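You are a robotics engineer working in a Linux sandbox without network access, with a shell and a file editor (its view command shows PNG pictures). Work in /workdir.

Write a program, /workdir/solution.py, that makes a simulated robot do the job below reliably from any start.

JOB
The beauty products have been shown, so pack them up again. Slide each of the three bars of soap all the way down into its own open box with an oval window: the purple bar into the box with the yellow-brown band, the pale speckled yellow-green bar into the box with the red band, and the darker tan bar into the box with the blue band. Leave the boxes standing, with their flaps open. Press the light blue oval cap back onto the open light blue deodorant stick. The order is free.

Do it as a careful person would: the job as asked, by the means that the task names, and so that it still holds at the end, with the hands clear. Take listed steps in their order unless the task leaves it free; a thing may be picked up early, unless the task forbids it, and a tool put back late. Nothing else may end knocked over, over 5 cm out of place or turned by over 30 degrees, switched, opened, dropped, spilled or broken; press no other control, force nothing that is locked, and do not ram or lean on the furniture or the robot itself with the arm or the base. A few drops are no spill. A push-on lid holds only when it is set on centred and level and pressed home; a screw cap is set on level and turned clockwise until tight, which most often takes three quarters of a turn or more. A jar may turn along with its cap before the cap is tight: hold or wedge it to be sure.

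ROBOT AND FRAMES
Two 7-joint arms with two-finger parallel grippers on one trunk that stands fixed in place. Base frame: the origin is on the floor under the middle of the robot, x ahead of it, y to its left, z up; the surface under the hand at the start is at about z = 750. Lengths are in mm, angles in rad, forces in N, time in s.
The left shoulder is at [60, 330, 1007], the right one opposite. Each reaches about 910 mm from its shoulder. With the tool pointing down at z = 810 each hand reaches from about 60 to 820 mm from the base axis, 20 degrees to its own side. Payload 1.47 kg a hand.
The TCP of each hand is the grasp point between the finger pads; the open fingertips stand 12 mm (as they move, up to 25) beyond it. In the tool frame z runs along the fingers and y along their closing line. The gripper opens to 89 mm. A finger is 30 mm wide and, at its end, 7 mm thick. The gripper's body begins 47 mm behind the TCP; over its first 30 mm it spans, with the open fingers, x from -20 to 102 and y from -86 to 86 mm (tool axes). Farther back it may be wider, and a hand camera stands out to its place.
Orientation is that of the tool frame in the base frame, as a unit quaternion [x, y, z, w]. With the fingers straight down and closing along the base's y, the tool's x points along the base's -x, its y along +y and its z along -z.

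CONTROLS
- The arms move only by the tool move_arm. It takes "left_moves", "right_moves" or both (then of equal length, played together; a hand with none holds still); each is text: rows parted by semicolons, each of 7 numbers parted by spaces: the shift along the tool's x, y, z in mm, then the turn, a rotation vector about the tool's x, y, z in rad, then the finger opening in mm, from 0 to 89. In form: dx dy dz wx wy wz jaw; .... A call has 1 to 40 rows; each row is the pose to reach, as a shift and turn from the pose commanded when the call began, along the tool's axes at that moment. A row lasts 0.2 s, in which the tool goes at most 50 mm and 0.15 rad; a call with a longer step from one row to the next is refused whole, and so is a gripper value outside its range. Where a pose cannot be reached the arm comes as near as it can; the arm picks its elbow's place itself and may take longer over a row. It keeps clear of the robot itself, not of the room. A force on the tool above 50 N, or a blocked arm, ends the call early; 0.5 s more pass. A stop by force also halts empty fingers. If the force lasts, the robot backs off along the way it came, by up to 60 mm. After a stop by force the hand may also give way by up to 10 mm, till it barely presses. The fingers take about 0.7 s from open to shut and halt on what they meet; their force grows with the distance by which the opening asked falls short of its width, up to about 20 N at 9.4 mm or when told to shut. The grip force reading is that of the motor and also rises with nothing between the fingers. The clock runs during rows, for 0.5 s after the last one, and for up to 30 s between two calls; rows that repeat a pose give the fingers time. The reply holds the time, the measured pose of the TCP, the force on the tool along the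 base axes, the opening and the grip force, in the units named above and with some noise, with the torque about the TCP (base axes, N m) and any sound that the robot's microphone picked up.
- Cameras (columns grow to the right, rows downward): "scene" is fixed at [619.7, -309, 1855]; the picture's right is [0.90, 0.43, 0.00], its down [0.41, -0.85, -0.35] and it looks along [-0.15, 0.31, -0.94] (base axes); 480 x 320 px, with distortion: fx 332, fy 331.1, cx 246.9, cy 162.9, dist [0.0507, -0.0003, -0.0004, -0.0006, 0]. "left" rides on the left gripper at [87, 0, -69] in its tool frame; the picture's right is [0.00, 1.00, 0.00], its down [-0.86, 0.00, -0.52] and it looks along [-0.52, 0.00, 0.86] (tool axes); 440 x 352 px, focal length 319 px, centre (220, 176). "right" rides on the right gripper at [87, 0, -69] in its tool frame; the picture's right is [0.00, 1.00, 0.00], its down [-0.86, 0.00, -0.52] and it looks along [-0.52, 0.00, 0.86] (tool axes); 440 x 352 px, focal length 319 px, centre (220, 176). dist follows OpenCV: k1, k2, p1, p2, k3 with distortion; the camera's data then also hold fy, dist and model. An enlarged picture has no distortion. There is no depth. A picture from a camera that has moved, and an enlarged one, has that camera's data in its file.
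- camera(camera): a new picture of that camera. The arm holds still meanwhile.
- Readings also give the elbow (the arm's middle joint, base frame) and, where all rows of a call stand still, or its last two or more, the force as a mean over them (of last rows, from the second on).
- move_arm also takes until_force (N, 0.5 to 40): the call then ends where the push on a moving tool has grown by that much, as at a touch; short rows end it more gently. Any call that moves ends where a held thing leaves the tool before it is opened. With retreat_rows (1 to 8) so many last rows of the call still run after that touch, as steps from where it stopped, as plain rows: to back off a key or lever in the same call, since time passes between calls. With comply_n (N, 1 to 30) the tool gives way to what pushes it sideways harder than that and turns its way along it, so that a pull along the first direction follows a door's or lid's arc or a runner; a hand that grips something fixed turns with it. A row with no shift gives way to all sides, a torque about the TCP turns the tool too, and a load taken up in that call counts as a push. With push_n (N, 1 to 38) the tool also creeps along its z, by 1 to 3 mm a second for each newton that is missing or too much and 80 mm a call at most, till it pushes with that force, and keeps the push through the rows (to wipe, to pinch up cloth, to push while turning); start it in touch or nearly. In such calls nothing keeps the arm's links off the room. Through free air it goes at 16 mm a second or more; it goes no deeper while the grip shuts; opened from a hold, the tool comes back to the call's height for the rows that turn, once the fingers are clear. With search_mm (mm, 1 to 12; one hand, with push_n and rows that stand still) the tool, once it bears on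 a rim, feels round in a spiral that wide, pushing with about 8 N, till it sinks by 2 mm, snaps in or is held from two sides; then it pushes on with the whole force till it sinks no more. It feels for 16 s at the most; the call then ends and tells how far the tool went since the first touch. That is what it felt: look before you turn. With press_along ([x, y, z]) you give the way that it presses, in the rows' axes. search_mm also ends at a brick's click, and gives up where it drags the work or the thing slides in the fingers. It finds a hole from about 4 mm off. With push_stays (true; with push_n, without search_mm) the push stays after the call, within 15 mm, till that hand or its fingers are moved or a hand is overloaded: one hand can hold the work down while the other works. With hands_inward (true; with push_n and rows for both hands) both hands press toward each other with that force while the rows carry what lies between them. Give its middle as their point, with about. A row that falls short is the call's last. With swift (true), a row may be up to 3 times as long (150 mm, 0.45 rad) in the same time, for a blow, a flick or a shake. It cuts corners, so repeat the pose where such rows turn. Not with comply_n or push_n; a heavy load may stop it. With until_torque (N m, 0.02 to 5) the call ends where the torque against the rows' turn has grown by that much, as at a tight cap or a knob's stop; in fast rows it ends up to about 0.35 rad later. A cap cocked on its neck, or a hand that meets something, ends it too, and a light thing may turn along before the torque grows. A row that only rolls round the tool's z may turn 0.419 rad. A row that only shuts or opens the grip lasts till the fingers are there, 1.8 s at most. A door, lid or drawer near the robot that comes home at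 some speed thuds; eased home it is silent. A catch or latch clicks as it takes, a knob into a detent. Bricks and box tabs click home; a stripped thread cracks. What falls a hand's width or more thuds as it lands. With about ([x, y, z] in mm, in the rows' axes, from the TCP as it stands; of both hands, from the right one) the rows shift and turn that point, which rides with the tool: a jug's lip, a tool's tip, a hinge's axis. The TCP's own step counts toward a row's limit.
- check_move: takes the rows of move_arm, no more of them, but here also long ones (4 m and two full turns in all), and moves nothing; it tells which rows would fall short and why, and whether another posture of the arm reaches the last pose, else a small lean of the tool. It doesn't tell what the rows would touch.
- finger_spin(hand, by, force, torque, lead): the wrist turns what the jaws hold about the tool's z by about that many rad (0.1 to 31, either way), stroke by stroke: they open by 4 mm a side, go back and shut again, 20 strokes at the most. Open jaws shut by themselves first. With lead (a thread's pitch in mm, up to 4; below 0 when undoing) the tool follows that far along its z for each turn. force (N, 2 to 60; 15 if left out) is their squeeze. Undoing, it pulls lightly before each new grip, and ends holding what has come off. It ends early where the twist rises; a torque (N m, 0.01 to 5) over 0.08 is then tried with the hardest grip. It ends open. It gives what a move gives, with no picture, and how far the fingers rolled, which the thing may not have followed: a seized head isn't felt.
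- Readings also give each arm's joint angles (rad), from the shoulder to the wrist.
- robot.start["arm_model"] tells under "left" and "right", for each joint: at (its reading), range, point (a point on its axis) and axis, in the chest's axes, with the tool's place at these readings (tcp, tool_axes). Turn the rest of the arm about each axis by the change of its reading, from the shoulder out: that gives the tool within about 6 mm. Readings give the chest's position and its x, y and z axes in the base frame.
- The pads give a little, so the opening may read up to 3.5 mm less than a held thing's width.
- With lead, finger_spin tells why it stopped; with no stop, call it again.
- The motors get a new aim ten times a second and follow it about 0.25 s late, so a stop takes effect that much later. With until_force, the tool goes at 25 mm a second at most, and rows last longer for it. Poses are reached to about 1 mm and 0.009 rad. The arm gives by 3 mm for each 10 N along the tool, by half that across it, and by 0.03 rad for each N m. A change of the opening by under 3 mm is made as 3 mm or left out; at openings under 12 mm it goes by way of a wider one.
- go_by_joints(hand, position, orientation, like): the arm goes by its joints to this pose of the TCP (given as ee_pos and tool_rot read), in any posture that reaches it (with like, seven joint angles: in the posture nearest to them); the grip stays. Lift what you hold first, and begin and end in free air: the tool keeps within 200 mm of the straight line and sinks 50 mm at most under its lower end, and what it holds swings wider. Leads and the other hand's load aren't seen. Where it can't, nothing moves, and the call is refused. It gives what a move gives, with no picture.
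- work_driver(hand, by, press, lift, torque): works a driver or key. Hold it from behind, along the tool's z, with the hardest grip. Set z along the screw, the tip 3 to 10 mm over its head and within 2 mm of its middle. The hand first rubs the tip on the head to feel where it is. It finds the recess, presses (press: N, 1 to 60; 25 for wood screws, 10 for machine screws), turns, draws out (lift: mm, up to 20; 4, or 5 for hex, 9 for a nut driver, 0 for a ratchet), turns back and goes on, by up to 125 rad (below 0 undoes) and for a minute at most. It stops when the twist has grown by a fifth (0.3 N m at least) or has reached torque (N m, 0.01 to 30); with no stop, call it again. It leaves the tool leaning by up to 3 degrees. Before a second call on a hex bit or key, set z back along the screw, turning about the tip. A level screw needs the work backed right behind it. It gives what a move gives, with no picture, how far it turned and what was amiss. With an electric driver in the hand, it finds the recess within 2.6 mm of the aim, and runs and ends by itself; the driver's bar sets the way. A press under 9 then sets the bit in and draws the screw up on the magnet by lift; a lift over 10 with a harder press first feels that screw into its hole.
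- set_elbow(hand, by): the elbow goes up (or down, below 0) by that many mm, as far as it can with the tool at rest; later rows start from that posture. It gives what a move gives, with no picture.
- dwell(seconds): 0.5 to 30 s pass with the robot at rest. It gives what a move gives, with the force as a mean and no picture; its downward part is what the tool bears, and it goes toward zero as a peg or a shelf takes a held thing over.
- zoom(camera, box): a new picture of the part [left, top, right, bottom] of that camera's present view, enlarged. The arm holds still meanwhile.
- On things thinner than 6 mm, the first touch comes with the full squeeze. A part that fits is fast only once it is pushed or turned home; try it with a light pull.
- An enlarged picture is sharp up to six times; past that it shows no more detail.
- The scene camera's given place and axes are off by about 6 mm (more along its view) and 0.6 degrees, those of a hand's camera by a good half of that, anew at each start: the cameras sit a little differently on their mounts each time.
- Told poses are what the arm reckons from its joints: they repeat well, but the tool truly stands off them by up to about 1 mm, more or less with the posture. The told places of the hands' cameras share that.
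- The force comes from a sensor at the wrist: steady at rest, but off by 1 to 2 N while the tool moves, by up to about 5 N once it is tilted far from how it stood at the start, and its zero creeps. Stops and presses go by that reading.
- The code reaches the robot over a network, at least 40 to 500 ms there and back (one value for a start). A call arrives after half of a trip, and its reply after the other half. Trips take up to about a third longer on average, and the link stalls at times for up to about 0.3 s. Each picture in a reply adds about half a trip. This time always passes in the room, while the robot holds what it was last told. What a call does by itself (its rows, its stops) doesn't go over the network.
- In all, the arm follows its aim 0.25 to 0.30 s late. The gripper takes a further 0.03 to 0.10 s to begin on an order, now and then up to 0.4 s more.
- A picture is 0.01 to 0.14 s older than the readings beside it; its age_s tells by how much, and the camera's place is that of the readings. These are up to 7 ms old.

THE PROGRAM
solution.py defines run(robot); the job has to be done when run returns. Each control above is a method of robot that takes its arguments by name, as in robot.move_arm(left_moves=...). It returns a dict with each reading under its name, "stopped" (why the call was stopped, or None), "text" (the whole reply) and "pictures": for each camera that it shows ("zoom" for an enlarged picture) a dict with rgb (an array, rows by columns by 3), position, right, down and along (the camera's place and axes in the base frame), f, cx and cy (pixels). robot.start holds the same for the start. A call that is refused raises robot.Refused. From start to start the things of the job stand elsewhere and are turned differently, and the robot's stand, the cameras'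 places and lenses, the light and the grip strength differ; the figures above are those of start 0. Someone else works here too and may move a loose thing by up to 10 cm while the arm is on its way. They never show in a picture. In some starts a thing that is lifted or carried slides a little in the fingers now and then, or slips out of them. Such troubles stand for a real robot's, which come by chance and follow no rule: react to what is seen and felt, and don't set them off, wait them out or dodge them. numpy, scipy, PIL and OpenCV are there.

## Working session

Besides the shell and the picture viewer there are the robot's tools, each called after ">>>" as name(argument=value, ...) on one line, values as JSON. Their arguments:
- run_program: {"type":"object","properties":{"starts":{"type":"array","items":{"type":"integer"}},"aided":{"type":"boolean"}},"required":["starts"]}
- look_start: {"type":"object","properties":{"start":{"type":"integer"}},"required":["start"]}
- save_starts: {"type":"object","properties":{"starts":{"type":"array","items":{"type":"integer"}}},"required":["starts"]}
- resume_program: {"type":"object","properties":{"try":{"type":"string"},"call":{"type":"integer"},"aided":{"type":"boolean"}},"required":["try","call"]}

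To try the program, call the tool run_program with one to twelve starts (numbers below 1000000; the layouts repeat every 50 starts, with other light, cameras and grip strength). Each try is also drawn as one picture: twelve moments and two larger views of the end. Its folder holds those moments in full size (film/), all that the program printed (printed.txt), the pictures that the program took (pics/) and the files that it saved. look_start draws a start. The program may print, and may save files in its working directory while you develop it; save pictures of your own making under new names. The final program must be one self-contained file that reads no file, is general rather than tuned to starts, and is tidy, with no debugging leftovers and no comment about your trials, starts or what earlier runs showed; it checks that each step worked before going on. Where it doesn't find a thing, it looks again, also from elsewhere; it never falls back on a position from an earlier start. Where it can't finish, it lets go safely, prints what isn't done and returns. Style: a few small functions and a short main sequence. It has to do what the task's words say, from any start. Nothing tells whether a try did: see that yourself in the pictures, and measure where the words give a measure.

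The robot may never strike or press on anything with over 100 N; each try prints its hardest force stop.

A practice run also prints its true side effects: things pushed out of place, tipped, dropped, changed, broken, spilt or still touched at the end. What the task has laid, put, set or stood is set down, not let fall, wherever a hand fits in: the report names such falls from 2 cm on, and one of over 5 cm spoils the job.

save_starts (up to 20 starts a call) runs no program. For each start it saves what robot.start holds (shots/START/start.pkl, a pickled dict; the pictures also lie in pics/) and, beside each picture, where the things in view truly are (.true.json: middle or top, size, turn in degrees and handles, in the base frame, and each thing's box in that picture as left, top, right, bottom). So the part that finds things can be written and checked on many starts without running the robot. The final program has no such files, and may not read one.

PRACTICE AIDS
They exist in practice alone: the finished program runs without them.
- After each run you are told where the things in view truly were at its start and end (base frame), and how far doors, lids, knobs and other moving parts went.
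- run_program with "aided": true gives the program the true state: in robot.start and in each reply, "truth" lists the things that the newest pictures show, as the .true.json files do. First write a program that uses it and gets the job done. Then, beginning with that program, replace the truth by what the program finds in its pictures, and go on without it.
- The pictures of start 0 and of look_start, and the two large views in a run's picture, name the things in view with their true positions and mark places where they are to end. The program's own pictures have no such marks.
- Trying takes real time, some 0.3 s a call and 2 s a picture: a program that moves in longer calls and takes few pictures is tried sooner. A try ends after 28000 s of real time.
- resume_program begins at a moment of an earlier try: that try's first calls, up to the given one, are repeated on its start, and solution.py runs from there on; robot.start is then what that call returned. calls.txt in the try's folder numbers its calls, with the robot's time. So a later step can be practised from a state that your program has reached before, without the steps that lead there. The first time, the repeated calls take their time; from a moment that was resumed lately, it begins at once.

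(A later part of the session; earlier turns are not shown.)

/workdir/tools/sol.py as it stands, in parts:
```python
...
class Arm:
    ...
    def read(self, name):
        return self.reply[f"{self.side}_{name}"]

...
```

>>> run_program(starts=[100,212,218,234,235,241], aided=true)

```text
start 100: the program ran to its end; ended at 338 s after 170 calls; force stops 0; side effects: none; picture: runs/015_start100/film.png
truly, at the start (base frame, mm): lavender soap middle [310.0, -29.0, 778.0], turned -149.0 degrees; lavender soap box top [468.0, -132.0, 752.0], turned -87.0 degrees; mint soap middle [374.0, -346.0, 778.0], turned -69.0 degrees; mint soap box top [772.0, 24.0, 752.0], turned -81.0 degrees; oatmeal soap middle [310.0, 131.0, 778.0], turned 44.0 degrees; deodorant stick middle [877.0, 238.0, 802.0], turned 126.0 degrees; lavender soap box flap middle [499.0, -130.0, 823.0], turned to 160.0 degrees (shut 0.0, open 160.0); oatmeal soap box flap middle [583.0, -135.0, 823.0], turned to 160.0 degrees (shut 0.0, open 160.0); lavender soap box middle [468.0, -132.0, 783.0], turned -87.0 degrees; perfume vial middle [571.0, -207.0, 758.0], turned -93.0 degrees; perfume sample box flap middle [573.0, -261.0, 759.0], turned to 0.0 degrees (shut 0.0, open 160.0); yellow cage lid middle [595.0, -398.0, 835.0], turned to -0.0 degrees (shut 0.0, open 105.0); oatmeal soap box middle [614.0, -137.0, 783.0], turned 85.0 degrees; yellow cage hook middle [556.0, -394.0, 813.0], turned to -0.0 degrees (shut 0.0, open 80.0); perfume cap middle [615.0, -209.0, 758.0], turned -93.0 degrees; citrus perfume spray head middle [618.0, -209.0, 758.0], slid to -0.0 (shut 0.0, open 2.0)
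truly, at the end (base frame, mm): lavender soap middle [468.0, -132.0, 780.0], turned -87.0 degrees; mint soap middle [771.0, 24.0, 780.0], turned -81.0 degrees; mint soap box top [770.0, 26.0, 752.0], turned -81.0 degrees; oatmeal soap middle [616.0, -136.0, 780.0], turned -95.0 degrees; deodorant stick middle [877.0, 238.0, 802.0], turned 126.0 degrees; silk hydrangea bunch middle [732.0, -461.0, 878.0], turned -104.0 degrees; yellow cage lid middle [595.0, -398.0, 835.0], turned to -0.0 degrees (shut 0.0, open 105.0); black cage lid middle [625.0, -500.0, 844.0], turned to -0.0 degrees (shut 0.0, open 105.0)
truly, parts that move: lavender soap box flap turns from 0 (shut) to 160 (open) degrees: 160 at the start, 160 to 160 on the way, 160 at the end; oatmeal soap box flap turns from 0 (shut) to 160 (open) degrees: 160 at the start, 160 to 160 on the way, 160 at the end; perfume sample box flap turns from 0 (shut) to 160 (open) degrees: 0 at the start, 0 to 0 on the way, 0 at the end; yellow cage lid turns from 0 (shut) to 105 (open) degrees: -0 at the start, -0 to -0 on the way, -0 at the end; yellow cage hook turns from 0 (shut) to 80 (open) degrees: -0 at the start, -0 to -0 on the way, -0 at the end; citrus perfume spray head slides from 0 (shut) to 2 (open) mm: -0 at the start, -0 to -0 on the way, -0 at the end; black cage lid turns from 0 (shut) to 105 (open) degrees: -0 at the start, -0 to -0 on the way, -0 at the end; mint soap box flap turns from 0 (shut) to 160 (open) degrees: 160 at the start, 160 to 160 on the way, 160 at the end
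55 pur:rT0(0.0+0.1)
75 tan:rT0(0.3+0.2)
the tan soap caught on the blue box
102 spe:lT45(0.4+0.7)
122 cap:lE45(0.5+4.1)
the stick is not where it was
the right arm did not get where it was sent
not done: the cap is not home at the stick
calls 170 cpu 38

start 212: the program ran to its end; ended at 418 s after 195 calls; force stops 0; side effects: none; picture: runs/015_start212/film.png
truly, at the start (base frame, mm): lavender soap middle [473.0, 87.0, 778.0], turned -129.0 degrees; lavender soap box top [690.0, -129.0, 752.0], turned -7.0 degrees; mint soap middle [356.0, -253.0, 778.0], turned 171.0 degrees; mint soap box top [516.0, -125.0, 752.0], turned -35.0 degrees; oatmeal soap middle [289.0, -13.0, 778.0], turned -20.0 degrees; oatmeal soap box top [671.0, 97.0, 752.0], turned 97.0 degrees; deodorant stick middle [901.0, 194.0, 802.0], turned 38.0 degrees; mint soap box flap middle [534.0, -100.0, 823.0], turned to 160.0 degrees (shut 0.0, open 160.0); mint soap box middle [516.0, -125.0, 783.0], turned -35.0 degrees; deodorant cap middle [520.0, 190.0, 767.0], turned -90.0 degrees; perfume vial middle [571.0, -257.0, 758.0], turned -93.0 degrees; lavender soap box flap middle [694.0, -98.0, 823.0], turned to 160.0 degrees (shut 0.0, open 160.0); perfume sample box flap middle [573.0, -311.0, 759.0], turned to 0.0 degrees (shut 0.0, open 160.0); perfume cap middle [615.0, -259.0, 758.0], turned -93.0 degrees; oatmeal soap box flap middle [640.0, 93.0, 823.0], turned to 160.0 degrees (shut 0.0, open 160.0); body butter jar lid middle [667.0, 260.0, 808.0], turned -76.0 degrees
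truly, at the end (base frame, mm): lavender soap middle [690.0, -130.0, 780.0], turned 173.0 degrees; lavender soap box top [689.0, -130.0, 752.0], turned -7.0 degrees; mint soap middle [515.0, -126.0, 780.0], turned 145.0 degrees; mint soap box top [514.0, -126.0, 752.0], turned -35.0 degrees; oatmeal soap middle [671.0, 97.0, 780.0], turned -83.0 degrees; deodorant stick middle [901.0, 194.0, 802.0], turned 38.0 degrees; silk hydrangea bunch middle [732.0, -519.0, 876.0], turned -90.0 degrees; yellow cage lid middle [595.0, -448.0, 835.0], turned to -0.0 degrees (shut 0.0, open 105.0); black cage lid middle [625.0, -550.0, 844.0], turned to -0.0 degrees (shut 0.0, open 105.0)
truly, parts that move: mint soap box flap turns from 0 (shut) to 160 (open) degrees: 160 at the start, 160 to 160 on the way, 160 at the end; lavender soap box flap turns from 0 (shut) to 160 (open) degrees: 160 at the start, 160 to 160 on the way, 160 at the end; perfume sample box flap turns from 0 (shut) to 160 (open) degrees: 0 at the start, 0 to 0 on the way, 0 at the end; oatmeal soap box flap turns from 0 (shut) to 160 (open) degrees: 160 at the start, 160 to 160 on the way, 160 at the end; yellow cage lid turns from 0 (shut) to 105 (open) degrees: -0 at the start, -0 to -0 on the way, -0 at the end; black cage lid turns from 0 (shut) to 105 (open) degrees: -0 at the start, -0 to -0 on the way, -0 at the end; face oil box flap turns from 0 (shut) to 160 (open) degrees: -0 at the start, -0 to -0 on the way, -0 at the end; mirror head turns from 0 (shut) to 35 (open) degrees: 0 at the start, 0 to 0 on the way, 0 at the end
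53 spe:rT0(0.0+0.1)
73 pur:rT15(0.0+0.0)
92 tan:lT0(0.0+0.1)
the tan soap slipped out of the fingers
124 tan:lT0(0.0+0.1)
143 cap:lT0>360,-12(0.1+0.0)
156 cap:lE62(0.8+8.4)
the left arm did not get where it was sent
170 cap:lE62(0.8+8.4)
the left arm did not get where it was sent
184 cap:lE62(0.8+8.4)
the cap slipped out of the fingers
not done: the cap is not home at the stick
calls 195 cpu 49

start 218: the program ran to its end; ended at 365 s after 149 calls; force stops 0; side effects: flower jar was pushed out of place; picture: runs/015_start218/film.png
truly, at the start (base frame, mm): lavender soap middle [411.0, -132.0, 778.0], turned -120.0 degrees; lavender soap box top [539.0, -46.0, 752.0], turned -93.0 degrees; mint soap middle [336.0, -21.0, 778.0], turned 133.0 degrees; mint soap box top [885.0, -41.0, 752.0], turned -41.0 degrees; oatmeal soap middle [409.0, 337.0, 778.0], turned -62.0 degrees; oatmeal soap box top [486.0, 104.0, 752.0], turned -158.0 degrees; deodorant stick middle [781.0, 39.0, 802.0], turned -62.0 degrees; lavender soap box flap middle [570.0, -48.0, 823.0], turned to 160.0 degrees (shut 0.0, open 160.0); oatmeal soap box flap middle [498.0, 75.0, 823.0], turned to 160.0 degrees (shut 0.0, open 160.0); deodorant cap middle [570.0, 240.0, 767.0], turned -90.0 degrees; oatmeal soap box middle [486.0, 104.0, 783.0], turned -158.0 degrees; lavender soap box middle [539.0, -46.0, 783.0], turned -93.0 degrees; perfume vial middle [621.0, -207.0, 758.0], turned -93.0 degrees; body butter jar lid middle [717.0, 310.0, 808.0], turned -76.0 degrees; perfume sample box flap middle [623.0, -261.0, 759.0], turned to 0.0 degrees (shut 0.0, open 160.0); perfume cap middle [665.0, -209.0, 758.0], turned -93.0 degrees
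truly, at the end (base frame, mm): lavender soap middle [538.0, -46.0, 780.0], turned -93.0 degrees; mint soap middle [336.0, -21.0, 778.0], turned 133.0 degrees; mint soap box top [885.0, -41.0, 752.0], turned -41.0 degrees; oatmeal soap middle [485.0, 105.0, 780.0], turned 21.0 degrees; deodorant stick middle [781.0, 39.0, 802.0], turned -62.0 degrees; yellow cage lid middle [645.0, -398.0, 835.0], turned to -0.0 degrees (shut 0.0, open 105.0); black cage lid middle [675.0, -500.0, 844.0], turned to -0.0 degrees (shut 0.0, open 105.0)
truly, parts that move: lavender soap box flap turns from 0 (shut) to 160 (open) degrees: 160 at the start, 160 to 160 on the way, 160 at the end; oatmeal soap box flap turns from 0 (shut) to 160 (open) degrees: 160 at the start, 160 to 160 on the way, 160 at the end; perfume sample box flap turns from 0 (shut) to 160 (open) degrees: 0 at the start, 0 to 0 on the way, 0 at the end; yellow cage lid turns from 0 (shut) to 105 (open) degrees: -0 at the start, -0 to -0 on the way, -0 at the end; yellow cage hook turns from 0 (shut) to 80 (open) degrees: -0 at the start, -0 to -0 on the way, -0 at the end; black cage lid turns from 0 (shut) to 105 (open) degrees: -0 at the start, -0 to -0 on the way, -0 at the end; face sponge box flap turns from 0 (shut) to 160 (open) degrees: -0 at the start, -0 to -0 on the way, -0 at the end; face oil box flap turns from 0 (shut) to 160 (open) degrees: -0 at the start, -0 to -0 on the way, -0 at the end
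53 pur:rT0(0.0+0.0)
the yellow-brown box is not where it was
the right arm did not get where it was sent
107 tan:lT0(0.1+0.0)
the right arm did not get where it was sent
108 tan:lT0(0.1+0.0)
127 cap:lT30(0.3+0.5)
the stick is not where it was
not done: the purple soap is not home at the yellow-brown box
not done: the speckled soap is not home at the red box
not done: the cap is not home at the stick
calls 149 cpu 53

start 234: the program ran to its end; ended at 178 s after 77 calls; force stops 0; side effects: none; picture: runs/015_start234/film.png
truly, at the start (base frame, mm): lavender soap middle [829.0, 356.0, 778.0], turned 144.0 degrees; lavender soap box top [627.0, 351.0, 752.0], turned -70.0 degrees; mint soap middle [920.0, 531.0, 778.0], turned 157.0 degrees; mint soap box top [773.0, 644.0, 752.0], turned -69.0 degrees; oatmeal soap middle [810.0, 82.0, 778.0], turned 81.0 degrees; oatmeal soap box top [575.0, 250.0, 752.0], turned 143.0 degrees; deodorant stick middle [228.0, 245.0, 802.0], turned 150.0 degrees; face sponge box flap middle [515.0, 597.0, 854.0], turned to -0.0 degrees (shut 0.0, open 160.0); foundation cap middle [463.0, 111.0, 820.0], turned 99.0 degrees; lipstick cap middle [418.0, 14.0, 797.0], turned 93.0 degrees; primer tube middle [462.0, 69.0, 804.0], turned -79.0 degrees; face sponge middle [443.0, 533.0, 765.0]; face oil box flap middle [422.0, 229.0, 844.0], turned to -0.0 degrees (shut 0.0, open 160.0); face sponge box middle [518.0, 598.0, 809.0], turned 100.0 degrees; lip balm pot lid middle [346.0, 41.0, 773.0], turned 90.0 degrees; body brush middle [305.0, 410.0, 773.0], turned 96.0 degrees
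truly, at the end (base frame, mm): lavender soap middle [829.0, 356.0, 778.0], turned 144.0 degrees; lavender soap box top [627.0, 351.0, 752.0], turned -70.0 degrees; mint soap middle [920.0, 531.0, 778.0], turned 157.0 degrees; oatmeal soap box top [575.0, 250.0, 752.0], turned 143.0 degrees; deodorant stick middle [228.0, 245.0, 802.0], turned 150.0 degrees; deodorant cap middle [730.0, 160.0, 767.0], turned 90.0 degrees; body butter jar lid middle [583.0, 90.0, 808.0], turned 104.0 degrees; body butter jar middle [583.0, 90.0, 780.0], turned 104.0 degrees; oatmeal soap box flap middle [556.0, 225.0, 823.0], turned to 160.0 degrees (shut 0.0, open 160.0); oatmeal soap box middle [575.0, 250.0, 783.0], turned 143.0 degrees; lavender soap box flap middle [656.0, 362.0, 823.0], turned to 160.0 degrees (shut 0.0, open 160.0); lavender soap box middle [627.0, 351.0, 783.0], turned -70.0 degrees; mirror head middle [465.0, -420.0, 950.0], turned to 0.0 degrees (shut 0.0, open 35.0); foundation cap middle [463.0, 111.0, 820.0], turned 99.0 degrees; primer tube middle [462.0, 69.0, 804.0], turned -79.0 degrees; primer cap middle [463.0, 69.0, 762.0], turned -79.0 degrees
truly, parts that move: face sponge box flap turns from 0 (shut) to 160 (open) degrees: -0 at the start, -0 to -0 on the way, -0 at the end; face oil box flap turns from 0 (shut) to 160 (open) degrees: -0 at the start, -0 to -0 on the way, -0 at the end; mirror head turns from 0 (shut) to 35 (open) degrees: 0 at the start, 0 to 0 on the way, 0 at the end; small roller stone turns from 0 (shut) to 360 (open) degrees: 1.3 at the start, 1.3 to 1.3 on the way, 1.3 at the end; lavender soap box flap turns from 0 (shut) to 160 (open) degrees: 160 at the start, 160 to 160 on the way, 160 at the end; oatmeal soap box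 flap turns from 0 (shut) to 160 (open) degrees: 160 at the start, 160 to 160 on the way, 160 at the end; citrus perfume spray head slides from 0 (shut) to 2 (open) mm: -0 at the start, -0 to -0 on the way, -0 at the end; mint soap box flap turns from 0 (shut) to 160 (open) degrees: 160 at the start, 160 to 160 on the way, 160 at the end
the right arm did not get where it was sent
Traceback (most recent call last):
  File "/workdir/tools/harness.py", line 42, in main
    try: (entry or sol.run)(spy)
         ~~~~~~~~~~~~~~~~~~^^^^^
  File "/workdir/tools/sol.py", line 952, in run
    plans = [plan_job(arms, scene, scene.things[item], scene.things[target])
             ~~~~~~~~^^^^^^^^^^^^^^^^^^^^^^^^^^^^^^^^^^^^^^^^^^^^^^^^^^^^^^^
  File "/workdir/tools/sol.py", line 818, in plan_job
    for pose in free_spots(scene, around):
                ~~~~~~~~~~^^^^^^^^^^^^^^^
  File "/workdir/tools/sol.py", line 799, in free_spots
    spots = spots[scene.field.find_simplex(spots[:, :2]) >= 0]
                  ^^^^^^^^^^^
AttributeError: 'Scene' object has no attribute 'field'

calls 77 cpu 30

start 235: the program ran to its end; ended at 370 s after 202 calls; force stops 0; side effects: none; picture: runs/015_start235/film.png
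truly, at the start (base frame, mm): lavender soap middle [935.0, 214.0, 778.0], turned 100.0 degrees; lavender soap box top [418.0, 463.0, 752.0], turned 155.0 degrees; mint soap middle [799.0, 337.0, 778.0], turned 171.0 degrees; mint soap box top [705.0, 396.0, 752.0], turned 98.0 degrees; oatmeal soap middle [813.0, 223.0, 778.0], turned 122.0 degrees; oatmeal soap box top [613.0, 462.0, 752.0], turned 84.0 degrees; deodorant stick middle [247.0, 219.0, 802.0], turned -97.0 degrees; foundation cap middle [463.0, 111.0, 820.0], turned 99.0 degrees; lipstick cap middle [418.0, 14.0, 797.0], turned 93.0 degrees; primer tube middle [462.0, 69.0, 804.0], turned -79.0 degrees; cleansing balm jar lid middle [428.0, -78.0, 787.0], turned 77.0 degrees; lipstick middle [418.0, 14.0, 781.0], turned 93.0 degrees; body butter jar lid middle [583.0, 90.0, 808.0], turned 104.0 degrees; lavender soap box flap middle [405.0, 435.0, 823.0], turned to 160.0 degrees (shut 0.0, open 160.0); foundation bottle middle [463.0, 111.0, 788.0], turned 99.0 degrees; primer cap middle [463.0, 69.0, 762.0], turned -79.0 degrees
truly, at the end (base frame, mm): lavender soap middle [416.0, 465.0, 780.0], turned -24.0 degrees; mint soap middle [805.0, 380.0, 762.0], turned 171.0 degrees; mint soap box top [705.0, 396.0, 752.0], turned 98.0 degrees; oatmeal soap middle [613.0, 456.0, 823.0], turned -97.0 degrees; deodorant stick middle [247.0, 219.0, 802.0], turned -97.0 degrees; mirror head middle [465.0, -420.0, 950.0], turned to 0.0 degrees (shut 0.0, open 35.0); face oil box flap middle [422.0, 229.0, 844.0], turned to -0.0 degrees (shut 0.0, open 160.0); lavender soap box flap middle [405.0, 437.0, 823.0], turned to 160.0 degrees (shut 0.0, open 160.0); oatmeal soap box flap middle [582.0, 464.0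, 823.0], turned to 160.0 degrees (shut 0.0, open 160.0); face sponge box flap middle [515.0, 597.0, 854.0], turned to -0.0 degrees (shut 0.0, open 160.0); mint soap box flap middle [674.0, 392.0, 823.0], turned to 160.0 degrees (shut 0.0, open 160.0); oil dropper middle [450.0, 191.0, 802.0], turned 104.0 degrees
truly, parts that move: lavender soap box flap turns from 0 (shut) to 160 (open) degrees: 160 at the start, 160 to 160 on the way, 160 at the end; mirror head turns from 0 (shut) to 35 (open) degrees: 0 at the start, 0 to 0 on the way, 0 at the end; face sponge box flap turns from 0 (shut) to 160 (open) degrees: -0 at the start, -0 to -0 on the way, -0 at the end; face oil box flap turns from 0 (shut) to 160 (open) degrees: -0 at the start, -0 to -0 on the way, -0 at the end; oatmeal soap box flap turns from 0 (shut) to 160 (open) degrees: 160 at the start, 160 to 160 on the way, 160 at the end; mint soap box flap turns from 0 (shut) to 160 (open) degrees: 160 at the start, 160 to 160 on the way, 160 at the end; mirror light button slides from 0 (shut) to 2 (open) mm: -0 at the start, -0 to -0 on the way, -0 at the end; citrus perfume spray head slides from 0 (shut) to 2 (open) mm: -0 at the start, -0 to -0 on the way, -0 at the end
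55 spe:lT30(0.1+0.4)
the speckled soap slipped out of the fingers
99 tan:lT30(0.5+0.3)
the tan soap caught on the blue box
the tan soap caught on the blue box
the tan soap caught on the blue box
the tan soap slipped out of the fingers
132 cap:lT15(0.5+0.4)
the cap caught on the stick
the cap caught on the stick
the stick is not where it was
168 pur:lE62>696,180(1.2+0.8)
181 pur:lT0(0.5+1.1)
not done: the speckled soap is not home at the red box
not done: the tan soap is not home at the blue box
not done: the cap is not home at the stick
calls 202 cpu 44

start 241: the program ran to its end; ended at 496 s after 278 calls; force stops 0; side effects: none; picture: runs/015_start241/film.png
truly, at the start (base frame, mm): lavender soap middle [419.0, -68.0, 778.0], turned -31.0 degrees; lavender soap box top [462.0, -134.0, 752.0], turned 9.0 degrees; mint soap middle [306.0, -63.0, 778.0], turned -54.0 degrees; mint soap box top [480.0, 61.0, 752.0], turned 39.0 degrees; oatmeal soap middle [356.0, 41.0, 778.0], turned 27.0 degrees; oatmeal soap box top [624.0, -35.0, 752.0], turned 31.0 degrees; deodorant stick middle [775.0, 32.0, 802.0], turned 78.0 degrees; lavender soap box flap middle [457.0, -103.0, 823.0], turned to 160.0 degrees (shut 0.0, open 160.0); lavender soap box middle [462.0, -134.0, 783.0], turned 9.0 degrees; perfume vial middle [521.0, -257.0, 758.0], turned -93.0 degrees; perfume sample box flap middle [523.0, -311.0, 759.0], turned to 0.0 degrees (shut 0.0, open 160.0); perfume cap middle [565.0, -259.0, 758.0], turned -93.0 degrees; citrus perfume spray head middle [568.0, -259.0, 758.0], slid to -0.0 (shut 0.0, open 2.0); face sponge box flap middle [685.0, -247.0, 854.0], turned to -0.0 degrees (shut 0.0, open 160.0); perfume sample box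 middle [563.0, -313.0, 759.0], turned 87.0 degrees; perfume vial middle [524.0, -370.0, 758.0], turned -95.0 degrees
truly, at the end (base frame, mm): lavender soap middle [460.0, -134.0, 780.0], turned 10.0 degrees; lavender soap box top [461.0, -135.0, 752.0], turned 9.0 degrees; mint soap middle [480.0, 60.0, 780.0], turned 38.0 degrees; oatmeal soap middle [625.0, -36.0, 780.0], turned 30.0 degrees; oatmeal soap box top [623.0, -37.0, 752.0], turned 31.0 degrees; deodorant stick middle [775.0, 32.0, 802.0], turned 77.0 degrees; silk hydrangea bunch middle [682.0, -519.0, 876.0], turned -90.0 degrees; yellow cage lid middle [545.0, -448.0, 835.0], turned to -0.0 degrees (shut 0.0, open 105.0); black cage lid middle [575.0, -550.0, 844.0], turned to -0.0 degrees (shut 0.0, open 105.0); face sponge box flap middle [685.0, -247.0, 854.0], turned to -0.0 degrees (shut 0.0, open 160.0); body butter jar lid middle [617.0, 260.0, 808.0], turned -76.0 degrees
truly, parts that move: lavender soap box flap turns from 0 (shut) to 160 (open) degrees: 160 at the start, 160 to 160 on the way, 160 at the end; perfume sample box flap turns from 0 (shut) to 160 (open) degrees: 0 at the start, 0 to 0 on the way, 0 at the end; citrus perfume spray head slides from 0 (shut) to 2 (open) mm: -0 at the start, -0 to -0 on the way, -0 at the end; face sponge box flap turns from 0 (shut) to 160 (open) degrees: -0 at the start, -0 to -0 on the way, -0 at the end; mint soap box flap turns from 0 (shut) to 160 (open) degrees: 160 at the start, 159.9 to 160 on the way, 159.9 at the end; yellow cage lid turns from 0 (shut) to 105 (open) degrees: -0 at the start, -0 to -0 on the way, -0 at the end; oatmeal soap box flap turns from 0 (shut) to 160 (open) degrees: 160 at the start, 160 to 160 on the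 way, 160 at the end; black cage lid turns from 0 (shut) to 105 (open) degrees: -0 at the start, -0 to -0 on the way, -0 at the end
51 tan:rT0(0.0+0.0)
75 spe:lT0(0.0+0.1)
95 pur:lT0b(1.4+0.5)
114 cap:rT15>312,-60(0.1+0.1)
128 cap:rT55(0.4+0.7)
the cap caught on the stick
the cap caught on the stick
the cap caught on the stick
the cap would not go to the stick
165 cap:rT55(0.4+0.7)
the cap caught on the stick
the cap caught on the stick
the cap caught on the stick
the cap would not go to the stick
202 cap:rT55(0.4+0.7)
the cap caught on the stick
the cap caught on the stick
the cap caught on the stick
the cap would not go to the stick
239 cap:rT55(0.4+0.7)
the cap caught on the stick
the cap caught on the stick
the cap caught on the stick
the cap would not go to the stick
not done: the cap is not home at the stick
calls 278 cpu 42
```

```bash
cd /workdir; cat > tools/odd.py <<'E'
"""print moves that were stopped other than by until_force, or fell short"""
import sys,glob,re
for d in sorted(glob.glob('/workdir/runs/'+sys.argv[1])):
    L=open(d+'/log.txt').read().split('\n')
    for i,l in enumerate(L):
        if 'move_arm' in l and not re.search(r'\]\]  $',l) and 'as much as was asked' not in l: print(d[-8:],l[:int(sys.argv[2]) if len(sys.argv)>2 else 420])
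E
python tools/odd.py '015_*' 460
```

```text
start100 10 21.2 move_arm {'left_moves': '3 rows'} [[486.9, 373.2, 1220.0], [0.0, -0.2, 0.4], 88.7, [-0.061, -0.361, -0.028, 1.787, -0.016, 1.367, 0.012]]  {'left_mean force': [-0.09, -0.2, 0.38], 'right_mean force': [0.55, -1.23, -0.1]}
start100 19 43.9 move_arm {'right_moves': '3 rows'} [[487.4, -372.6, 1220.0], [0.6, -1.3, -0.1], 88.7, [-2.25, 0.513, 2.489, 1.77, -0.426, 1.45, 0.332]]  {'left_mean force': [0.09, -0.69, 0.31], 'right_mean force': [0.63, -1.27, -0.13]}
start100 62 153.1 move_arm {'right_moves': '1 rows'} [[311.2, -29.1, 815.2], [-0.6, 0.3, 0.3], 25.1, [-1.033, -0.045, 1.913, 2.519, 0.087, 0.609, 0.272]]  {'left_mean force': [-0.23, -0.67, -0.09], 'right_mean force': [-0.32, 0.11, 0.22]}
start100 72 172.1 move_arm {'right_moves': '1 rows'} [[467.9, -131.5, 845.0], [-0.2, -0.2, 0.7], 32.5, [-0.888, 0.738, 1.464, 2.21, -0.892, 1.051, -0.532]]  {'left_mean force': [0.36, -0.71, 0.02], 'right_mean force': [-0.17, -0.22, 0.0]}
start100 81 185.3 move_arm {'right_moves': '1 rows'} [[310.9, 130.8, 815.8], [-0.1, -0.5, -0.3], 24.8, [0.155, 0.67, 1.028, 1.963, -0.719, 0.932, 0.791]]  {'left_mean force': [0.21, -0.46, 0.28], 'right_mean force': [0.0, -0.41, -0.31]}
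start100 99 215.6 move_arm {'right_moves': '1 rows'} [[616.8, -137.2, 845.4], [0.2, -0.4, -0.3], 32.5, [-0.122, 0.597, 0.553, 1.672, -0.36, 0.977, 2.213]]  {'left_mean force': [0.14, -0.85, 0.11], 'right_mean force': [0.14, -0.33, -0.65]}
start100 109 234.1 move_arm {'left_moves': '1 rows'} [[371.7, -340.2, 820.0], [0.2, -0.2, -0.1], 24.8, [-1.632, -0.869, 2.766, 1.513, 1.571, 0.157, -1.33]]  {'left_mean force': [0.4, -0.07, -0.22], 'right_mean force': [0.93, -1.45, -0.62]}
start100 119 254.2 move_arm {'left_moves': '1 rows'} [[769.1, 30.5, 850.1], [0.2, 0.7, -0.6], 32.5, [-2.604, -1.164, 2.428, 0.929, 1.51, 1.262, -1.728]]  {'left_mean force': [0.17, 0.69, -0.79], 'right_mean force': [1.03, -1.44, -0.66]}
start100 128 267.1 move_arm {'left_moves': '1 rows'} [[516.5, 239.5, 791.8], [0.0, -1.1, 0.1], 56.7, [-1.573, -0.658, 1.995, 2.429, 2.754, 0.279, -2.014]]  {'left_mean force': [0.07, -0.96, 0.26], 'right_mean force': [0.94, -1.59, -0.55]}
start100 138 285.4 move_arm {'left_moves': '1 rows'} [[874.5, 235.6, 870.8], [0.2, -1.4, 0.3], 63.9, [-2.482, -1.515, 1.717, 0.768, 0.932, 0.864, 0.733]]  {'left_mean force': [0.16, -1.15, 0.83], 'right_mean force': [1.11, -1.47, -0.73]}
start100 168 333.9 move_arm {'right_moves': '13 rows'} [[847.7, -340.2, 961.7], [4.3, -2.3, 4.0], 88.0, [-0.052, 0.696, -0.005, 1.52, -0.45, -0.007, 0.396]] stopped in row 13 (right hand): the arm was blocked (hand on something outside); the commanded pose is now the measured one {'stops so far': 1, 'stopped in row 13 (right hand)': 'the arm was blocked (hand on something outside); the commanded pose is now the measured one'}
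start100 169 335.2 move_arm {'left_moves': '3 rows'} [[490.8, 377.8, 1220.9], [0.4, -0.9, 0.4], 88.7, [-1.789, -0.874, 0.803, 1.681, 0.909, 1.796, -0.675]]  {'left_mean force': [0.2, -0.77, 0.54], 'right_mean force': [3.91, -1.59, 4.49], 'stops so far': 1}
start100 170 338.3 move_arm {'right_moves': '12 rows'} [[487.1, -377.2, 1213.9], [1.1, -1.4, -0.4], 88.7, [-0.403, -0.377, 0.206, 1.81, 0.124, 1.356, -0.099]]  {'stops so far': 1}
start212 10 23.0 move_arm {'left_moves': '3 rows'} [[487.5, 372.8, 1219.9], [0.0, 0.4, 0.3], 89.0, [-0.079, -0.361, -0.017, 1.787, -0.005, 1.365, 0.002]]  {'left_mean force': [-0.09, 0.19, 0.25], 'right_mean force': [0.31, -0.02, 0.08]}
start212 60 160.8 move_arm {'right_moves': '1 rows'} [[356.0, -252.6, 815.7], [0.6, 0.2, 0.5], 25.0, [1.518, -0.934, -1.344, 2.717, -1.087, 1.084, 1.206]]  {'left_mean force': [-0.2, 0.46, 0.14], 'right_mean force': [0.69, 0.15, 0.71]}
start212 70 181.0 move_arm {'right_moves': '1 rows'} [[515.6, -125.0, 846.1], [0.5, 0.2, 0.7], 32.3, [2.452, -0.674, -1.894, 2.033, -0.757, 1.023, 1.55]]  {'left_mean force': [-0.17, 0.27, 0.3], 'right_mean force': [0.42, 0.04, 0.23]}
start212 79 196.4 move_arm {'right_moves': '1 rows'} [[476.3, 93.0, 818.4], [0.4, -0.3, 0.3], 25.0, [2.908, -0.974, -1.916, 1.881, -1.21, 0.902, 0.616]]  {'left_mean force': [-0.2, 0.24, 0.34], 'right_mean force': [0.44, -0.09, 0.4]}
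start212 89 216.4 move_arm {'right_moves': '1 rows'} [[696.2, -130.2, 848.4], [0.7, 0.3, 0.6], 32.3, [2.74, -0.979, -2.056, 1.494, -1.133, 1.086, 1.045]]  {'left_mean force': [-0.08, 0.35, 0.39], 'right_mean force': [0.53, 0.24, 0.09]}
start212 99 234.3 move_arm {'left_moves': '1 rows'} [[291.1, -11.7, 816.0], [-0.1, -0.4, 0.9], 25.0, [-0.86, -0.283, 1.848, 2.428, 0.449, 0.682, 0.29]]  {'left_mean force': [0.09, -0.17, 0.54], 'right_mean force': [0.74, 0.15, 0.14]}
start212 101 237.8 move_arm {'left_moves': '13 rows'} [[365.2, 12.2, 948.8], [0.3, 0.3, -0.1], 0.0, [-0.335, -0.168, 1.098, 2.175, 0.171, 1.051, 0.068]] stopped in row 6 (left hand): the held thing left the tool; the commanded pose is now the measured one {'stopped in row 6 (left hand)': 'the held thing left the tool; the commanded pose is now the measured one'}
start212 102 239.4 move_arm {'left_moves': '1 rows'} [[365.3, 12.2, 948.8], [0.0, 0.4, 0.0], 89.0, [-0.335, -0.169, 1.096, 2.176, 0.173, 1.049, 0.066]]  {'left_mean force': [0.06, 0.33, 0.25], 'right_mean force': [0.95, 0.02, -0.11]}
start212 130 293.8 move_arm {'left_moves': '1 rows'} [[305.8, -14.5, 816.0], [-0.4, 0.3, 0.4], 25.0, [-0.918, -0.358, 1.876, 2.381, 0.529, 0.721, 0.197]]  {'left_mean force': [-0.21, 0.33, 0.29], 'right_mean force': [0.66, 0.08, 0.07]}
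start212 140 314.7 move_arm {'left_moves': '1 rows'} [[671.6, 96.3, 846.7], [-0.3, 0.5, 0.0], 32.3, [-0.171, 0.965, 0.892, 1.255, -0.738, 1.251, -0.723]]  {'left_mean force': [-0.12, 0.59, -0.2], 'right_mean force': [0.62, 0.34, 0.25]}
start212 149 327.7 move_arm {'left_moves': '1 rows'} [[521.4, 190.3, 789.6], [0.2, 0.6, 0.0], 28.5, [-0.693, 0.599, 1.026, 2.149, -0.745, 0.801, -0.756]]  {'left_mean force': [-0.06, 0.56, -0.03], 'right_mean force': [0.66, -0.14, 0.3]}
start212 155 340.0 move_arm {'left_moves': '1 rows'} [[360.6, -12.4, 789.3], [0.1, 0.9, -0.4], 50.6, [-1.361, -0.433, 2.211, 2.265, 0.564, 0.691, 0.449]]  {'left_mean force': [-0.02, 0.76, -0.12], 'right_mean force': [0.4, 0.31, 0.18]}
start212 162 353.0 move_arm {'left_moves': '1 rows'} [[361.8, -2.4, 789.5], [0.6, 0.6, 0.0], 57.0, [-2.265, -0.916, 2.567, 2.36, -1.121, -1.506, 0.166]]  {'left_mean force': [0.73, 0.51, 0.0], 'right_mean force': [0.74, 0.3, 0.38]}
start212 164 358.9 move_arm {'left_moves': '17 rows'} [[735.2, 224.2, 921.8], [0.6, 0.0, -0.1], 57.0, [-3.042, -1.456, 1.799, 0.623, -0.738, -1.541, 1.538]]  {'left hand out of reach, approached as far as the arm can': 'row 14 (row 14: joint 1 at its end (1 is at the shoulder); short by 34.0 mm and 0.035 rad)'}
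start212 169 369.1 move_arm {'left_moves': '1 rows'} [[360.2, -1.6, 789.5], [0.7, 0.6, -0.3], 78.1, [-2.293, -0.904, 2.59, 2.361, -1.143, -1.487, 0.155]]  {'left_mean force': [0.72, 0.52, -0.09], 'right_mean force': [0.83, -0.01, 0.49]}
start212 176 379.5 move_arm {'left_moves': '1 rows'} [[362.0, -1.7, 789.2], [0.6, 0.1, -0.3], 57.0, [-2.283, -0.911, 2.576, 2.353, -1.143, -1.492, 0.161]]  {'left_mean force': [0.83, 0.26, -0.15], 'right_mean force': [0.64, -0.14, 0.33]}
start212 178 385.3 move_arm {'left_moves': '17 rows'} [[736.1, 228.0, 923.2], [0.5, 0.2, 0.0], 57.0, [-3.051, -1.457, 1.784, 0.611, -0.728, -1.541, 1.55]]  {'left hand out of reach, approached as far as the arm can': 'row 14 (row 14: joint 1 at its end (1 is at the shoulder); short by 30.0 mm and 0.035 rad)'}
start212 183 396.5 move_arm {'left_moves': '1 rows'} [[359.4, -0.6, 789.1], [0.5, 0.4, -0.2], 78.4, [-2.269, -0.925, 2.567, 2.361, -1.126, -1.518, 0.159]]  {'left_mean force': [0.68, 0.46, -0.31], 'right_mean force': [0.62, -0.2, 0.14]}
start212 190 407.1 move_arm {'left_moves': '1 rows'} [[359.0, 2.2, 788.9], [1.0, 0.4, -0.2], 57.0, [-2.241, -0.899, 2.569, 2.44, -1.033, -1.508, 0.145]]  {'left_mean force': [0.89, 0.39, -0.23], 'right_mean force': [0.42, -0.01, 0.05]}
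start212 192 411.1 move_arm {'left_moves': '17 rows'} [[541.2, 134.8, 921.2], [0.8, 0.0, 0.1], 0.0, [-2.557, -0.764, 2.307, 1.991, -1.384, -1.499, 0.679]] stopped in row 9 (left hand): the held thing left the tool; the commanded pose is now the measured one {'heard': 'thud', 'stopped in row 9 (left hand)': 'the held thing left the tool; the commanded pose is now the measured one'}
start212 193 412.7 move_arm {'left_moves': '1 rows'} [[541.2, 134.7, 921.1], [0.5, 0.2, -0.1], 89.0, [-2.555, -0.764, 2.306, 1.993, -1.382, -1.499, 0.677]]  {'left_mean force': [0.71, 0.39, 0.03], 'right_mean force': [0.71, -0.18, 0.24]}
start212 195 418.1 move_arm {'right_moves': '3 rows'} [[488.0, -373.2, 1219.4], [0.5, 0.3, 0.1], 89.0, [1.208, -0.663, -0.771, 1.751, -0.632, 1.555, 0.485]]  {'left_mean force': [-0.31, 0.54, 0.18], 'right_mean force': [0.49, 0.36, 0.18]}
start218 10 24.8 move_arm {'left_moves': '3 rows'} [[487.6, 373.0, 1219.7], [-0.3, 0.0, 0.3], 88.8, [0.522, -0.414, -0.438, 1.784, -0.243, 1.389, 0.188]]  {'left_mean force': [-0.28, 0.01, 0.17], 'right_mean force': [0.07, -0.33, 0.07]}
start218 19 51.7 move_arm {'right_moves': '3 rows'} [[487.8, -373.0, 1219.3], [-0.1, -0.1, 0.2], 88.8, [0.471, -0.401, -0.407, 1.78, -0.216, 1.388, 0.168]]  {'left_mean force': [-0.22, 0.33, 0.17], 'right_mean force': [-0.06, -0.14, 0.2]}
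start218 27 74.3 move_arm {'right_moves': '9 rows'} [[795.6, -230.8, 912.4], [0.4, -0.5, -0.5], 88.8, [-0.784, 1.339, 1.297, 1.328, -0.29, 0.689, -1.223]]  {'the right wrist leant on something, up to 9 N': ''}
start218 60 167.8 move_arm {'right_moves': '1 rows'} [[412.8, -132.5, 815.2], [-0.1, 0.1, 0.7], 24.8, [-1.744, -0.084, 2.26, 2.471, 0.11, 0.623, -0.614]]  {'left_mean force': [-0.36, 0.24, 0.02], 'right_mean force': [-0.07, 0.07, 0.71]}
start218 70 190.3 move_arm {'right_moves': '1 rows'} [[538.3, -45.4, 845.3], [0.2, -0.3, 0.3], 32.3, [-1.986, -0.541, 2.431, 1.82, 0.419, 0.944, -1.255]]  {'left_mean force': [0.16, 0.16, 0.22], 'right_mean force': [0.14, -0.29, 0.01]}
start218 114 292.6 move_arm {'left_moves': '1 rows'} [[409.9, 336.4, 816.5], [0.0, -0.2, 0.0], 25.2, [-1.719, 0.89, 1.686, 2.571, -1.075, 1.07, -0.328]]  {'left_mean force': [0.09, 0.09, 0.04], 'right_mean force': [0.22, -0.39, 0.24]}
start218 124 315.9 move_arm {'left_moves': '1 rows'} [[485.9, 104.3, 846.4], [0.3, 0.2, 0.2], 32.3, [-1.738, -0.346, 2.187, 2.149, 0.387, 0.826, 0.586]]  {'left_mean force': [0.14, 0.23, 0.14], 'right_mean force': [0.38, -0.45, 0.15]}
start218 133 333.7 move_arm {'left_moves': '1 rows'} [[570.7, 237.7, 794.2], [-0.3, 0.2, 0.3], 28.4, [-2.428, -0.614, 2.33, 1.986, 1.143, 1.115, -2.334]]  {'left_mean force': [-0.19, 0.27, 0.27], 'right_mean force': [0.47, -0.56, 0.21]}
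start218 142 352.6 move_arm {'left_moves': '15 rows', 'until_force': 15} [[781.7, 37.0, 873.3], [-3.0, 1.5, 15.7], 28.4, [-2.505, -1.103, 2.395, 0.937, 1.197, 1.08, -1.248]]  {'heard': 'snap'}
start218 143 354.4 move_arm {'left_moves': '1 rows'} [[781.4, 37.0, 873.1], [-0.1, 0.0, 0.5], 36.4, [-2.501, -1.101, 2.393, 0.942, 1.199, 1.082, -1.25]]  {'left_mean force': [-0.16, 0.31, 0.56], 'right_mean force': [0.35, -0.37, 0.2]}
start234 10 24.6 move_arm {'left_moves': '3 rows'} [[487.8, 373.0, 1219.9], [-0.2, 0.0, 0.5], 88.8, [-0.307, -0.367, 0.152, 1.789, 0.073, 1.365, -0.058]]  {'left_mean force': [-0.08, 0.07, 0.53], 'right_mean force': [0.44, -0.26, 0.4]}
start234 19 49.4 move_arm {'right_moves': '3 rows'} [[486.7, -373.4, 1220.3], [0.3, -0.2, 0.5], 88.8, [-0.035, -0.361, -0.049, 1.785, -0.026, 1.368, 0.019]]  {'left_mean force': [0.05, 0.37, 0.35], 'right_mean force': [0.39, -0.15, 0.52]}
start234 35 89.5 move_arm {'right_moves': '15 rows'} [[225.0, 247.3, 913.4], [0.0, 0.0, -0.1], 88.8, [0.599, 0.667, 0.911, 1.539, -0.506, 1.183, -1.103]]  {'right hand out of reach, approached as far as the arm can': 'row 13 (row 13: the arm would meet the other arm; short by 0.0 mm and 0.07 rad)'}
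start235 10 22.9 move_arm {'left_moves': '3 rows'} [[487.6, 372.4, 1219.5], [0.5, 0.0, -0.1], 88.7, [-0.023, -0.365, -0.054, 1.792, -0.03, 1.36, 0.023]]  {'left_mean force': [0.36, 0.02, -0.03], 'right_mean force': [-1.03, -0.79, -0.01]}
start235 19 46.6 move_arm {'right_moves': '3 rows'} [[487.4, -373.3, 1219.5], [-1.0, -0.9, 0.0], 88.7, [-0.162, -0.363, 0.044, 1.791, 0.024, 1.361, -0.023]]  {'left_mean force': [0.04, 0.06, 0.09], 'right_mean force': [-0.92, -0.89, 0.07]}
start235 61 142.0 move_arm {'left_moves': '1 rows'} [[800.5, 336.3, 820.4], [0.2, 0.7, 0.2], 24.9, [0.513, 0.986, -0.747, 1.412, 1.175, 0.621, -0.862]]  {'left_mean force': [0.24, 0.5, 0.22], 'right_mean force': [-0.84, -1.01, -0.26]}
start235 63 145.3 move_arm {'left_moves': '14 rows'} [[782.9, 351.2, 953.4], [0.2, 0.0, -0.1], 0.0, [0.527, 0.749, -0.853, 1.424, 1.002, 0.855, -0.902]] stopped in row 5 (left hand): the held thing left the tool; the commanded pose is now the measured one {'stopped in row 5 (left hand)': 'the held thing left the tool; the commanded pose is now the measured one'}
start235 64 147.0 move_arm {'left_moves': '1 rows'} [[782.9, 351.4, 953.3], [0.3, -0.2, -0.1], 88.7, [0.527, 0.749, -0.853, 1.424, 1.002, 0.855, -0.902]]  {'left_mean force': [0.18, -0.14, 0.0], 'right_mean force': [-0.87, -1.24, -0.06]}
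start235 106 221.3 move_arm {'left_moves': '1 rows'} [[813.9, 221.5, 821.3], [0.9, -1.6, 2.2], 25.2, [2.707, -1.264, -2.159, 1.026, -0.597, 0.862, -0.798]]  {'left_mean force': [0.54, -0.91, 1.28], 'right_mean force': [-0.98, -0.87, -0.01]}
start235 131 255.0 move_arm {'left_moves': '11 rows'} [[612.8, 451.2, 928.0], [0.0, 0.2, 0.5], 0.0, [2.482, -0.426, -2.353, 1.838, -1.061, 1.237, 2.044]] stopped in row 7 (left hand): the held thing left the tool; the commanded pose is now the measured one {'stopped in row 7 (left hand)': 'the held thing left the tool; the commanded pose is now the measured one'}
start235 132 256.5 move_arm {'left_moves': '1 rows'} [[612.9, 451.1, 927.9], [0.2, 0.3, 0.4], 88.7, [2.48, -0.426, -2.351, 1.838, -1.063, 1.237, 2.044]]  {'left_mean force': [0.04, 0.26, 0.39], 'right_mean force': [-0.81, -0.91, -0.22]}
start235 138 270.6 move_arm {'left_moves': '1 rows'} [[730.1, 153.0, 793.0], [0.0, 0.0, 0.0], 28.4, [2.751, -1.326, -1.936, 1.093, -0.953, 1.229, -1.016]]  {'left_mean force': [-0.05, -0.2, 0.04], 'right_mean force': [-0.57, -1.1, -0.27]}
start235 164 305.4 move_arm {'left_moves': '1 rows'} [[247.5, 225.1, 872.2], [-0.2, 0.0, 0.3], 36.5, [1.14, -0.764, -0.428, 2.89, -0.525, 1.206, 2.543]]  {'left_mean force': [-0.21, 0.0, 0.55], 'right_mean force': [-0.57, -0.91, -0.14]}
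start235 174 320.6 move_arm {'left_moves': '1 rows'} [[929.2, 213.5, 812.2], [-0.4, 0.2, 1.1], 81.2, [0.257, 1.454, -0.426, 0.614, -0.737, 0.162, 1.281]]  {'left_mean force': [-0.37, 0.16, 1.23], 'right_mean force': [-0.56, -0.78, -0.15]}
start235 180 331.3 move_arm {'left_moves': '1 rows'} [[692.5, 184.0, 812.7], [-0.4, -0.2, 0.6], 88.7, [0.25, 1.0, -0.469, 1.716, -1.038, -1.1, 0.693]]  {'left_mean force': [-0.47, -0.23, 0.81], 'right_mean force': [-0.59, -0.71, -0.26]}
start235 187 344.0 move_arm {'left_moves': '1 rows'} [[678.3, 161.7, 816.1], [0.1, -0.4, 0.3], 25.2, [-0.141, 0.831, 0.578, 1.4, -0.475, 1.051, 1.314]]  {'left_mean force': [-0.01, -0.54, 0.31], 'right_mean force': [-0.56, -0.72, -0.19]}
start235 197 362.2 move_arm {'left_moves': '1 rows'} [[395.4, 474.8, 845.6], [-0.3, 0.0, 0.1], 32.5, [-0.977, -0.168, 0.578, 2.58, 0.138, 0.714, -0.942]]  {'left_mean force': [-0.32, 0.01, -0.24], 'right_mean force': [-0.67, -0.73, -0.34]}
start235 202 369.5 move_arm {'right_moves': '3 rows'} [[487.2, -373.4, 1219.4], [-0.8, -0.8, -0.4], 88.7, [-1.929, 0.663, 2.37, 1.747, -0.637, 1.564, 0.487]]  {'left_mean force': [0.05, -0.11, 0.17], 'right_mean force': [-0.83, -0.74, -0.33]}
start241 10 21.3 move_arm {'left_moves': '3 rows'} [[487.9, 373.2, 1220.1], [0.1, -0.1, -0.7], 88.9, [-0.089, -0.356, -0.007, 1.782, -0.005, 1.37, 0.005]]  {'left_mean force': [0.32, 0.0, -0.75], 'right_mean force': [0.03, 0.66, 0.22]}
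start241 19 44.2 move_arm {'right_moves': '3 rows'} [[487.6, -372.8, 1220.0], [0.2, 0.7, 0.2], 88.9, [0.618, -0.435, -0.501, 1.782, -0.283, 1.4, 0.223]]  {'left_mean force': [-0.42, -0.04, -0.85], 'right_mean force': [0.12, 0.62, 0.17]}
start241 62 148.1 move_arm {'right_moves': '1 rows'} [[355.8, 40.8, 816.0], [-0.8, 0.4, 0.1], 25.0, [0.965, 0.246, -0.07, 2.208, 0.028, 0.695, 0.401]]  {'left_mean force': [0.4, 0.31, -0.74], 'right_mean force': [-0.63, 0.45, 0.29]}
start241 72 167.1 move_arm {'right_moves': '1 rows'} [[624.1, -35.5, 845.1], [-0.2, 0.5, 0.9], 32.4, [0.618, 0.698, -0.188, 1.412, 0.141, 1.047, -0.136]]  {'left_mean force': [0.03, 0.28, -0.51], 'right_mean force': [-0.32, 0.39, 0.51]}
start241 82 186.6 move_arm {'left_moves': '1 rows'} [[306.2, -63.1, 816.6], [1.1, 0.5, 0.2], 25.0, [-0.066, 0.469, 1.108, 2.222, -0.606, 0.794, 0.499]]  {'left_mean force': [0.67, 0.51, 0.11], 'right_mean force': [0.13, 0.49, 0.3]}
start241 92 207.1 move_arm {'left_moves': '1 rows'} [[480.8, 60.5, 847.1], [0.9, 0.1, 0.0], 32.4, [-0.257, 0.386, 0.876, 2.077, -0.398, 0.848, 1.539]]  {'left_mean force': [0.84, 0.22, -0.09], 'right_mean force': [0.03, 0.66, 0.22]}
start241 101 223.1 move_arm {'left_moves': '1 rows'} [[397.5, -54.8, 816.1], [-0.1, 0.6, 0.0], 25.0, [-0.037, 0.574, 0.963, 2.026, -0.628, 0.867, 0.749]]  {'left_mean force': [0.16, 0.46, 0.08], 'right_mean force': [-0.11, 0.56, 0.51]}
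start241 111 241.8 move_arm {'left_moves': '1 rows'} [[437.7, -138.9, 846.0], [0.6, 0.0, 0.0], 32.4, [0.271, 0.744, 0.819, 1.587, -0.597, 1.08, 1.403]]  {'left_mean force': [0.63, -0.09, -0.37], 'right_mean force': [-0.38, 0.58, 0.22]}
start241 121 260.8 move_arm {'right_moves': '1 rows'} [[470.5, 197.3, 792.4], [-0.6, 0.1, 0.3], 28.5, [0.901, 0.747, -0.037, 1.545, 0.307, 0.672, -0.916]]  {'left_mean force': [1.05, -0.3, -0.73], 'right_mean force': [-0.63, 0.19, 0.36]}
start241 127 271.6 move_arm {'right_moves': '1 rows'} [[312.1, -52.1, 792.1], [-0.2, 0.0, 0.3], 50.3, [1.018, -0.019, -0.187, 2.716, 0.602, 0.304, -1.304]]  {'left_mean force': [0.54, 0.24, -1.34], 'right_mean force': [-0.16, 0.02, 0.27]}
start241 134 281.9 move_arm {'right_moves': '1 rows'} [[312.2, -69.7, 791.1], [-0.2, -1.1, 2.2], 28.5, [2.014, -1.049, -1.649, 2.806, 1.234, -0.112, -2.653]]  {'left_mean force': [0.61, 0.07, -1.0], 'right_mean force': [-0.28, -0.54, 1.23]}
start241 164 325.7 move_arm {'right_moves': '1 rows'} [[311.5, -72.9, 791.4], [-0.7, -0.2, 0.0], 50.3, [1.957, -1.028, -1.759, 2.929, 0.449, -0.131, -2.0]]  {'left_mean force': [0.51, 0.33, -1.38], 'right_mean force': [-0.65, -0.18, 0.06]}
start241 171 335.6 move_arm {'right_moves': '1 rows'} [[312.1, -72.2, 791.3], [-0.6, -0.3, 0.1], 28.5, [1.951, -1.044, -1.777, 2.925, 0.424, -0.124, -1.995]]  {'left_mean force': [0.48, 0.06, -1.04], 'right_mean force': [-0.6, -0.27, 0.07]}
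start241 201 381.1 move_arm {'right_moves': '1 rows'} [[312.5, -72.0, 791.1], [-0.8, -0.4, -0.3], 50.3, [1.957, -1.031, -1.789, 2.932, 0.347, -0.131, -1.93]]  {'left_mean force': [0.29, 0.44, -1.42], 'right_mean force': [-0.7, -0.34, -0.2]}
start241 208 390.6 move_arm {'right_moves': '1 rows'} [[312.1, -72.6, 791.5], [-0.6, 0.2, 0.1], 28.5, [1.948, -1.035, -1.796, 2.936, 0.325, -0.126, -1.916]]  {'left_mean force': [0.53, 0.36, -0.97], 'right_mean force': [-0.57, 0.2, 0.09]}
start241 238 435.0 move_arm {'right_moves': '1 rows'} [[311.9, -71.9, 791.6], [-0.6, 0.1, -0.4], 50.3, [1.958, -1.012, -1.799, 2.936, 0.276, -0.122, -1.862]]  {'left_mean force': [0.06, 0.49, -0.77], 'right_mean force': [-0.52, 0.02, -0.16]}
start241 245 444.5 move_arm {'right_moves': '1 rows'} [[312.3, -72.1, 791.7], [-0.7, -0.1, -0.3], 28.5, [1.946, -1.031, -1.817, 2.934, 0.248, -0.113, -1.869]]  {'left_mean force': [0.75, 0.61, -0.94], 'right_mean force': [-0.7, -0.07, -0.36]}
start241 275 488.9 move_arm {'right_moves': '1 rows'} [[312.1, -72.8, 791.9], [-0.6, 0.1, -0.1], 50.3, [1.953, -1.007, -1.81, 2.941, 0.222, -0.124, -1.819]]  {'left_mean force': [-0.09, 0.55, -1.03], 'right_mean force': [-0.59, 0.06, 0.01]}
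start241 277 491.9 move_arm {'left_moves': '3 rows'} [[487.9, 373.0, 1219.2], [-0.1, 0.2, -1.2], 88.5, [-0.476, -0.374, 0.272, 1.78, 0.136, 1.377, -0.106]]  {'left_mean force': [-0.11, 0.53, -1.02], 'right_mean force': [-0.54, -0.23, -0.25]}
```

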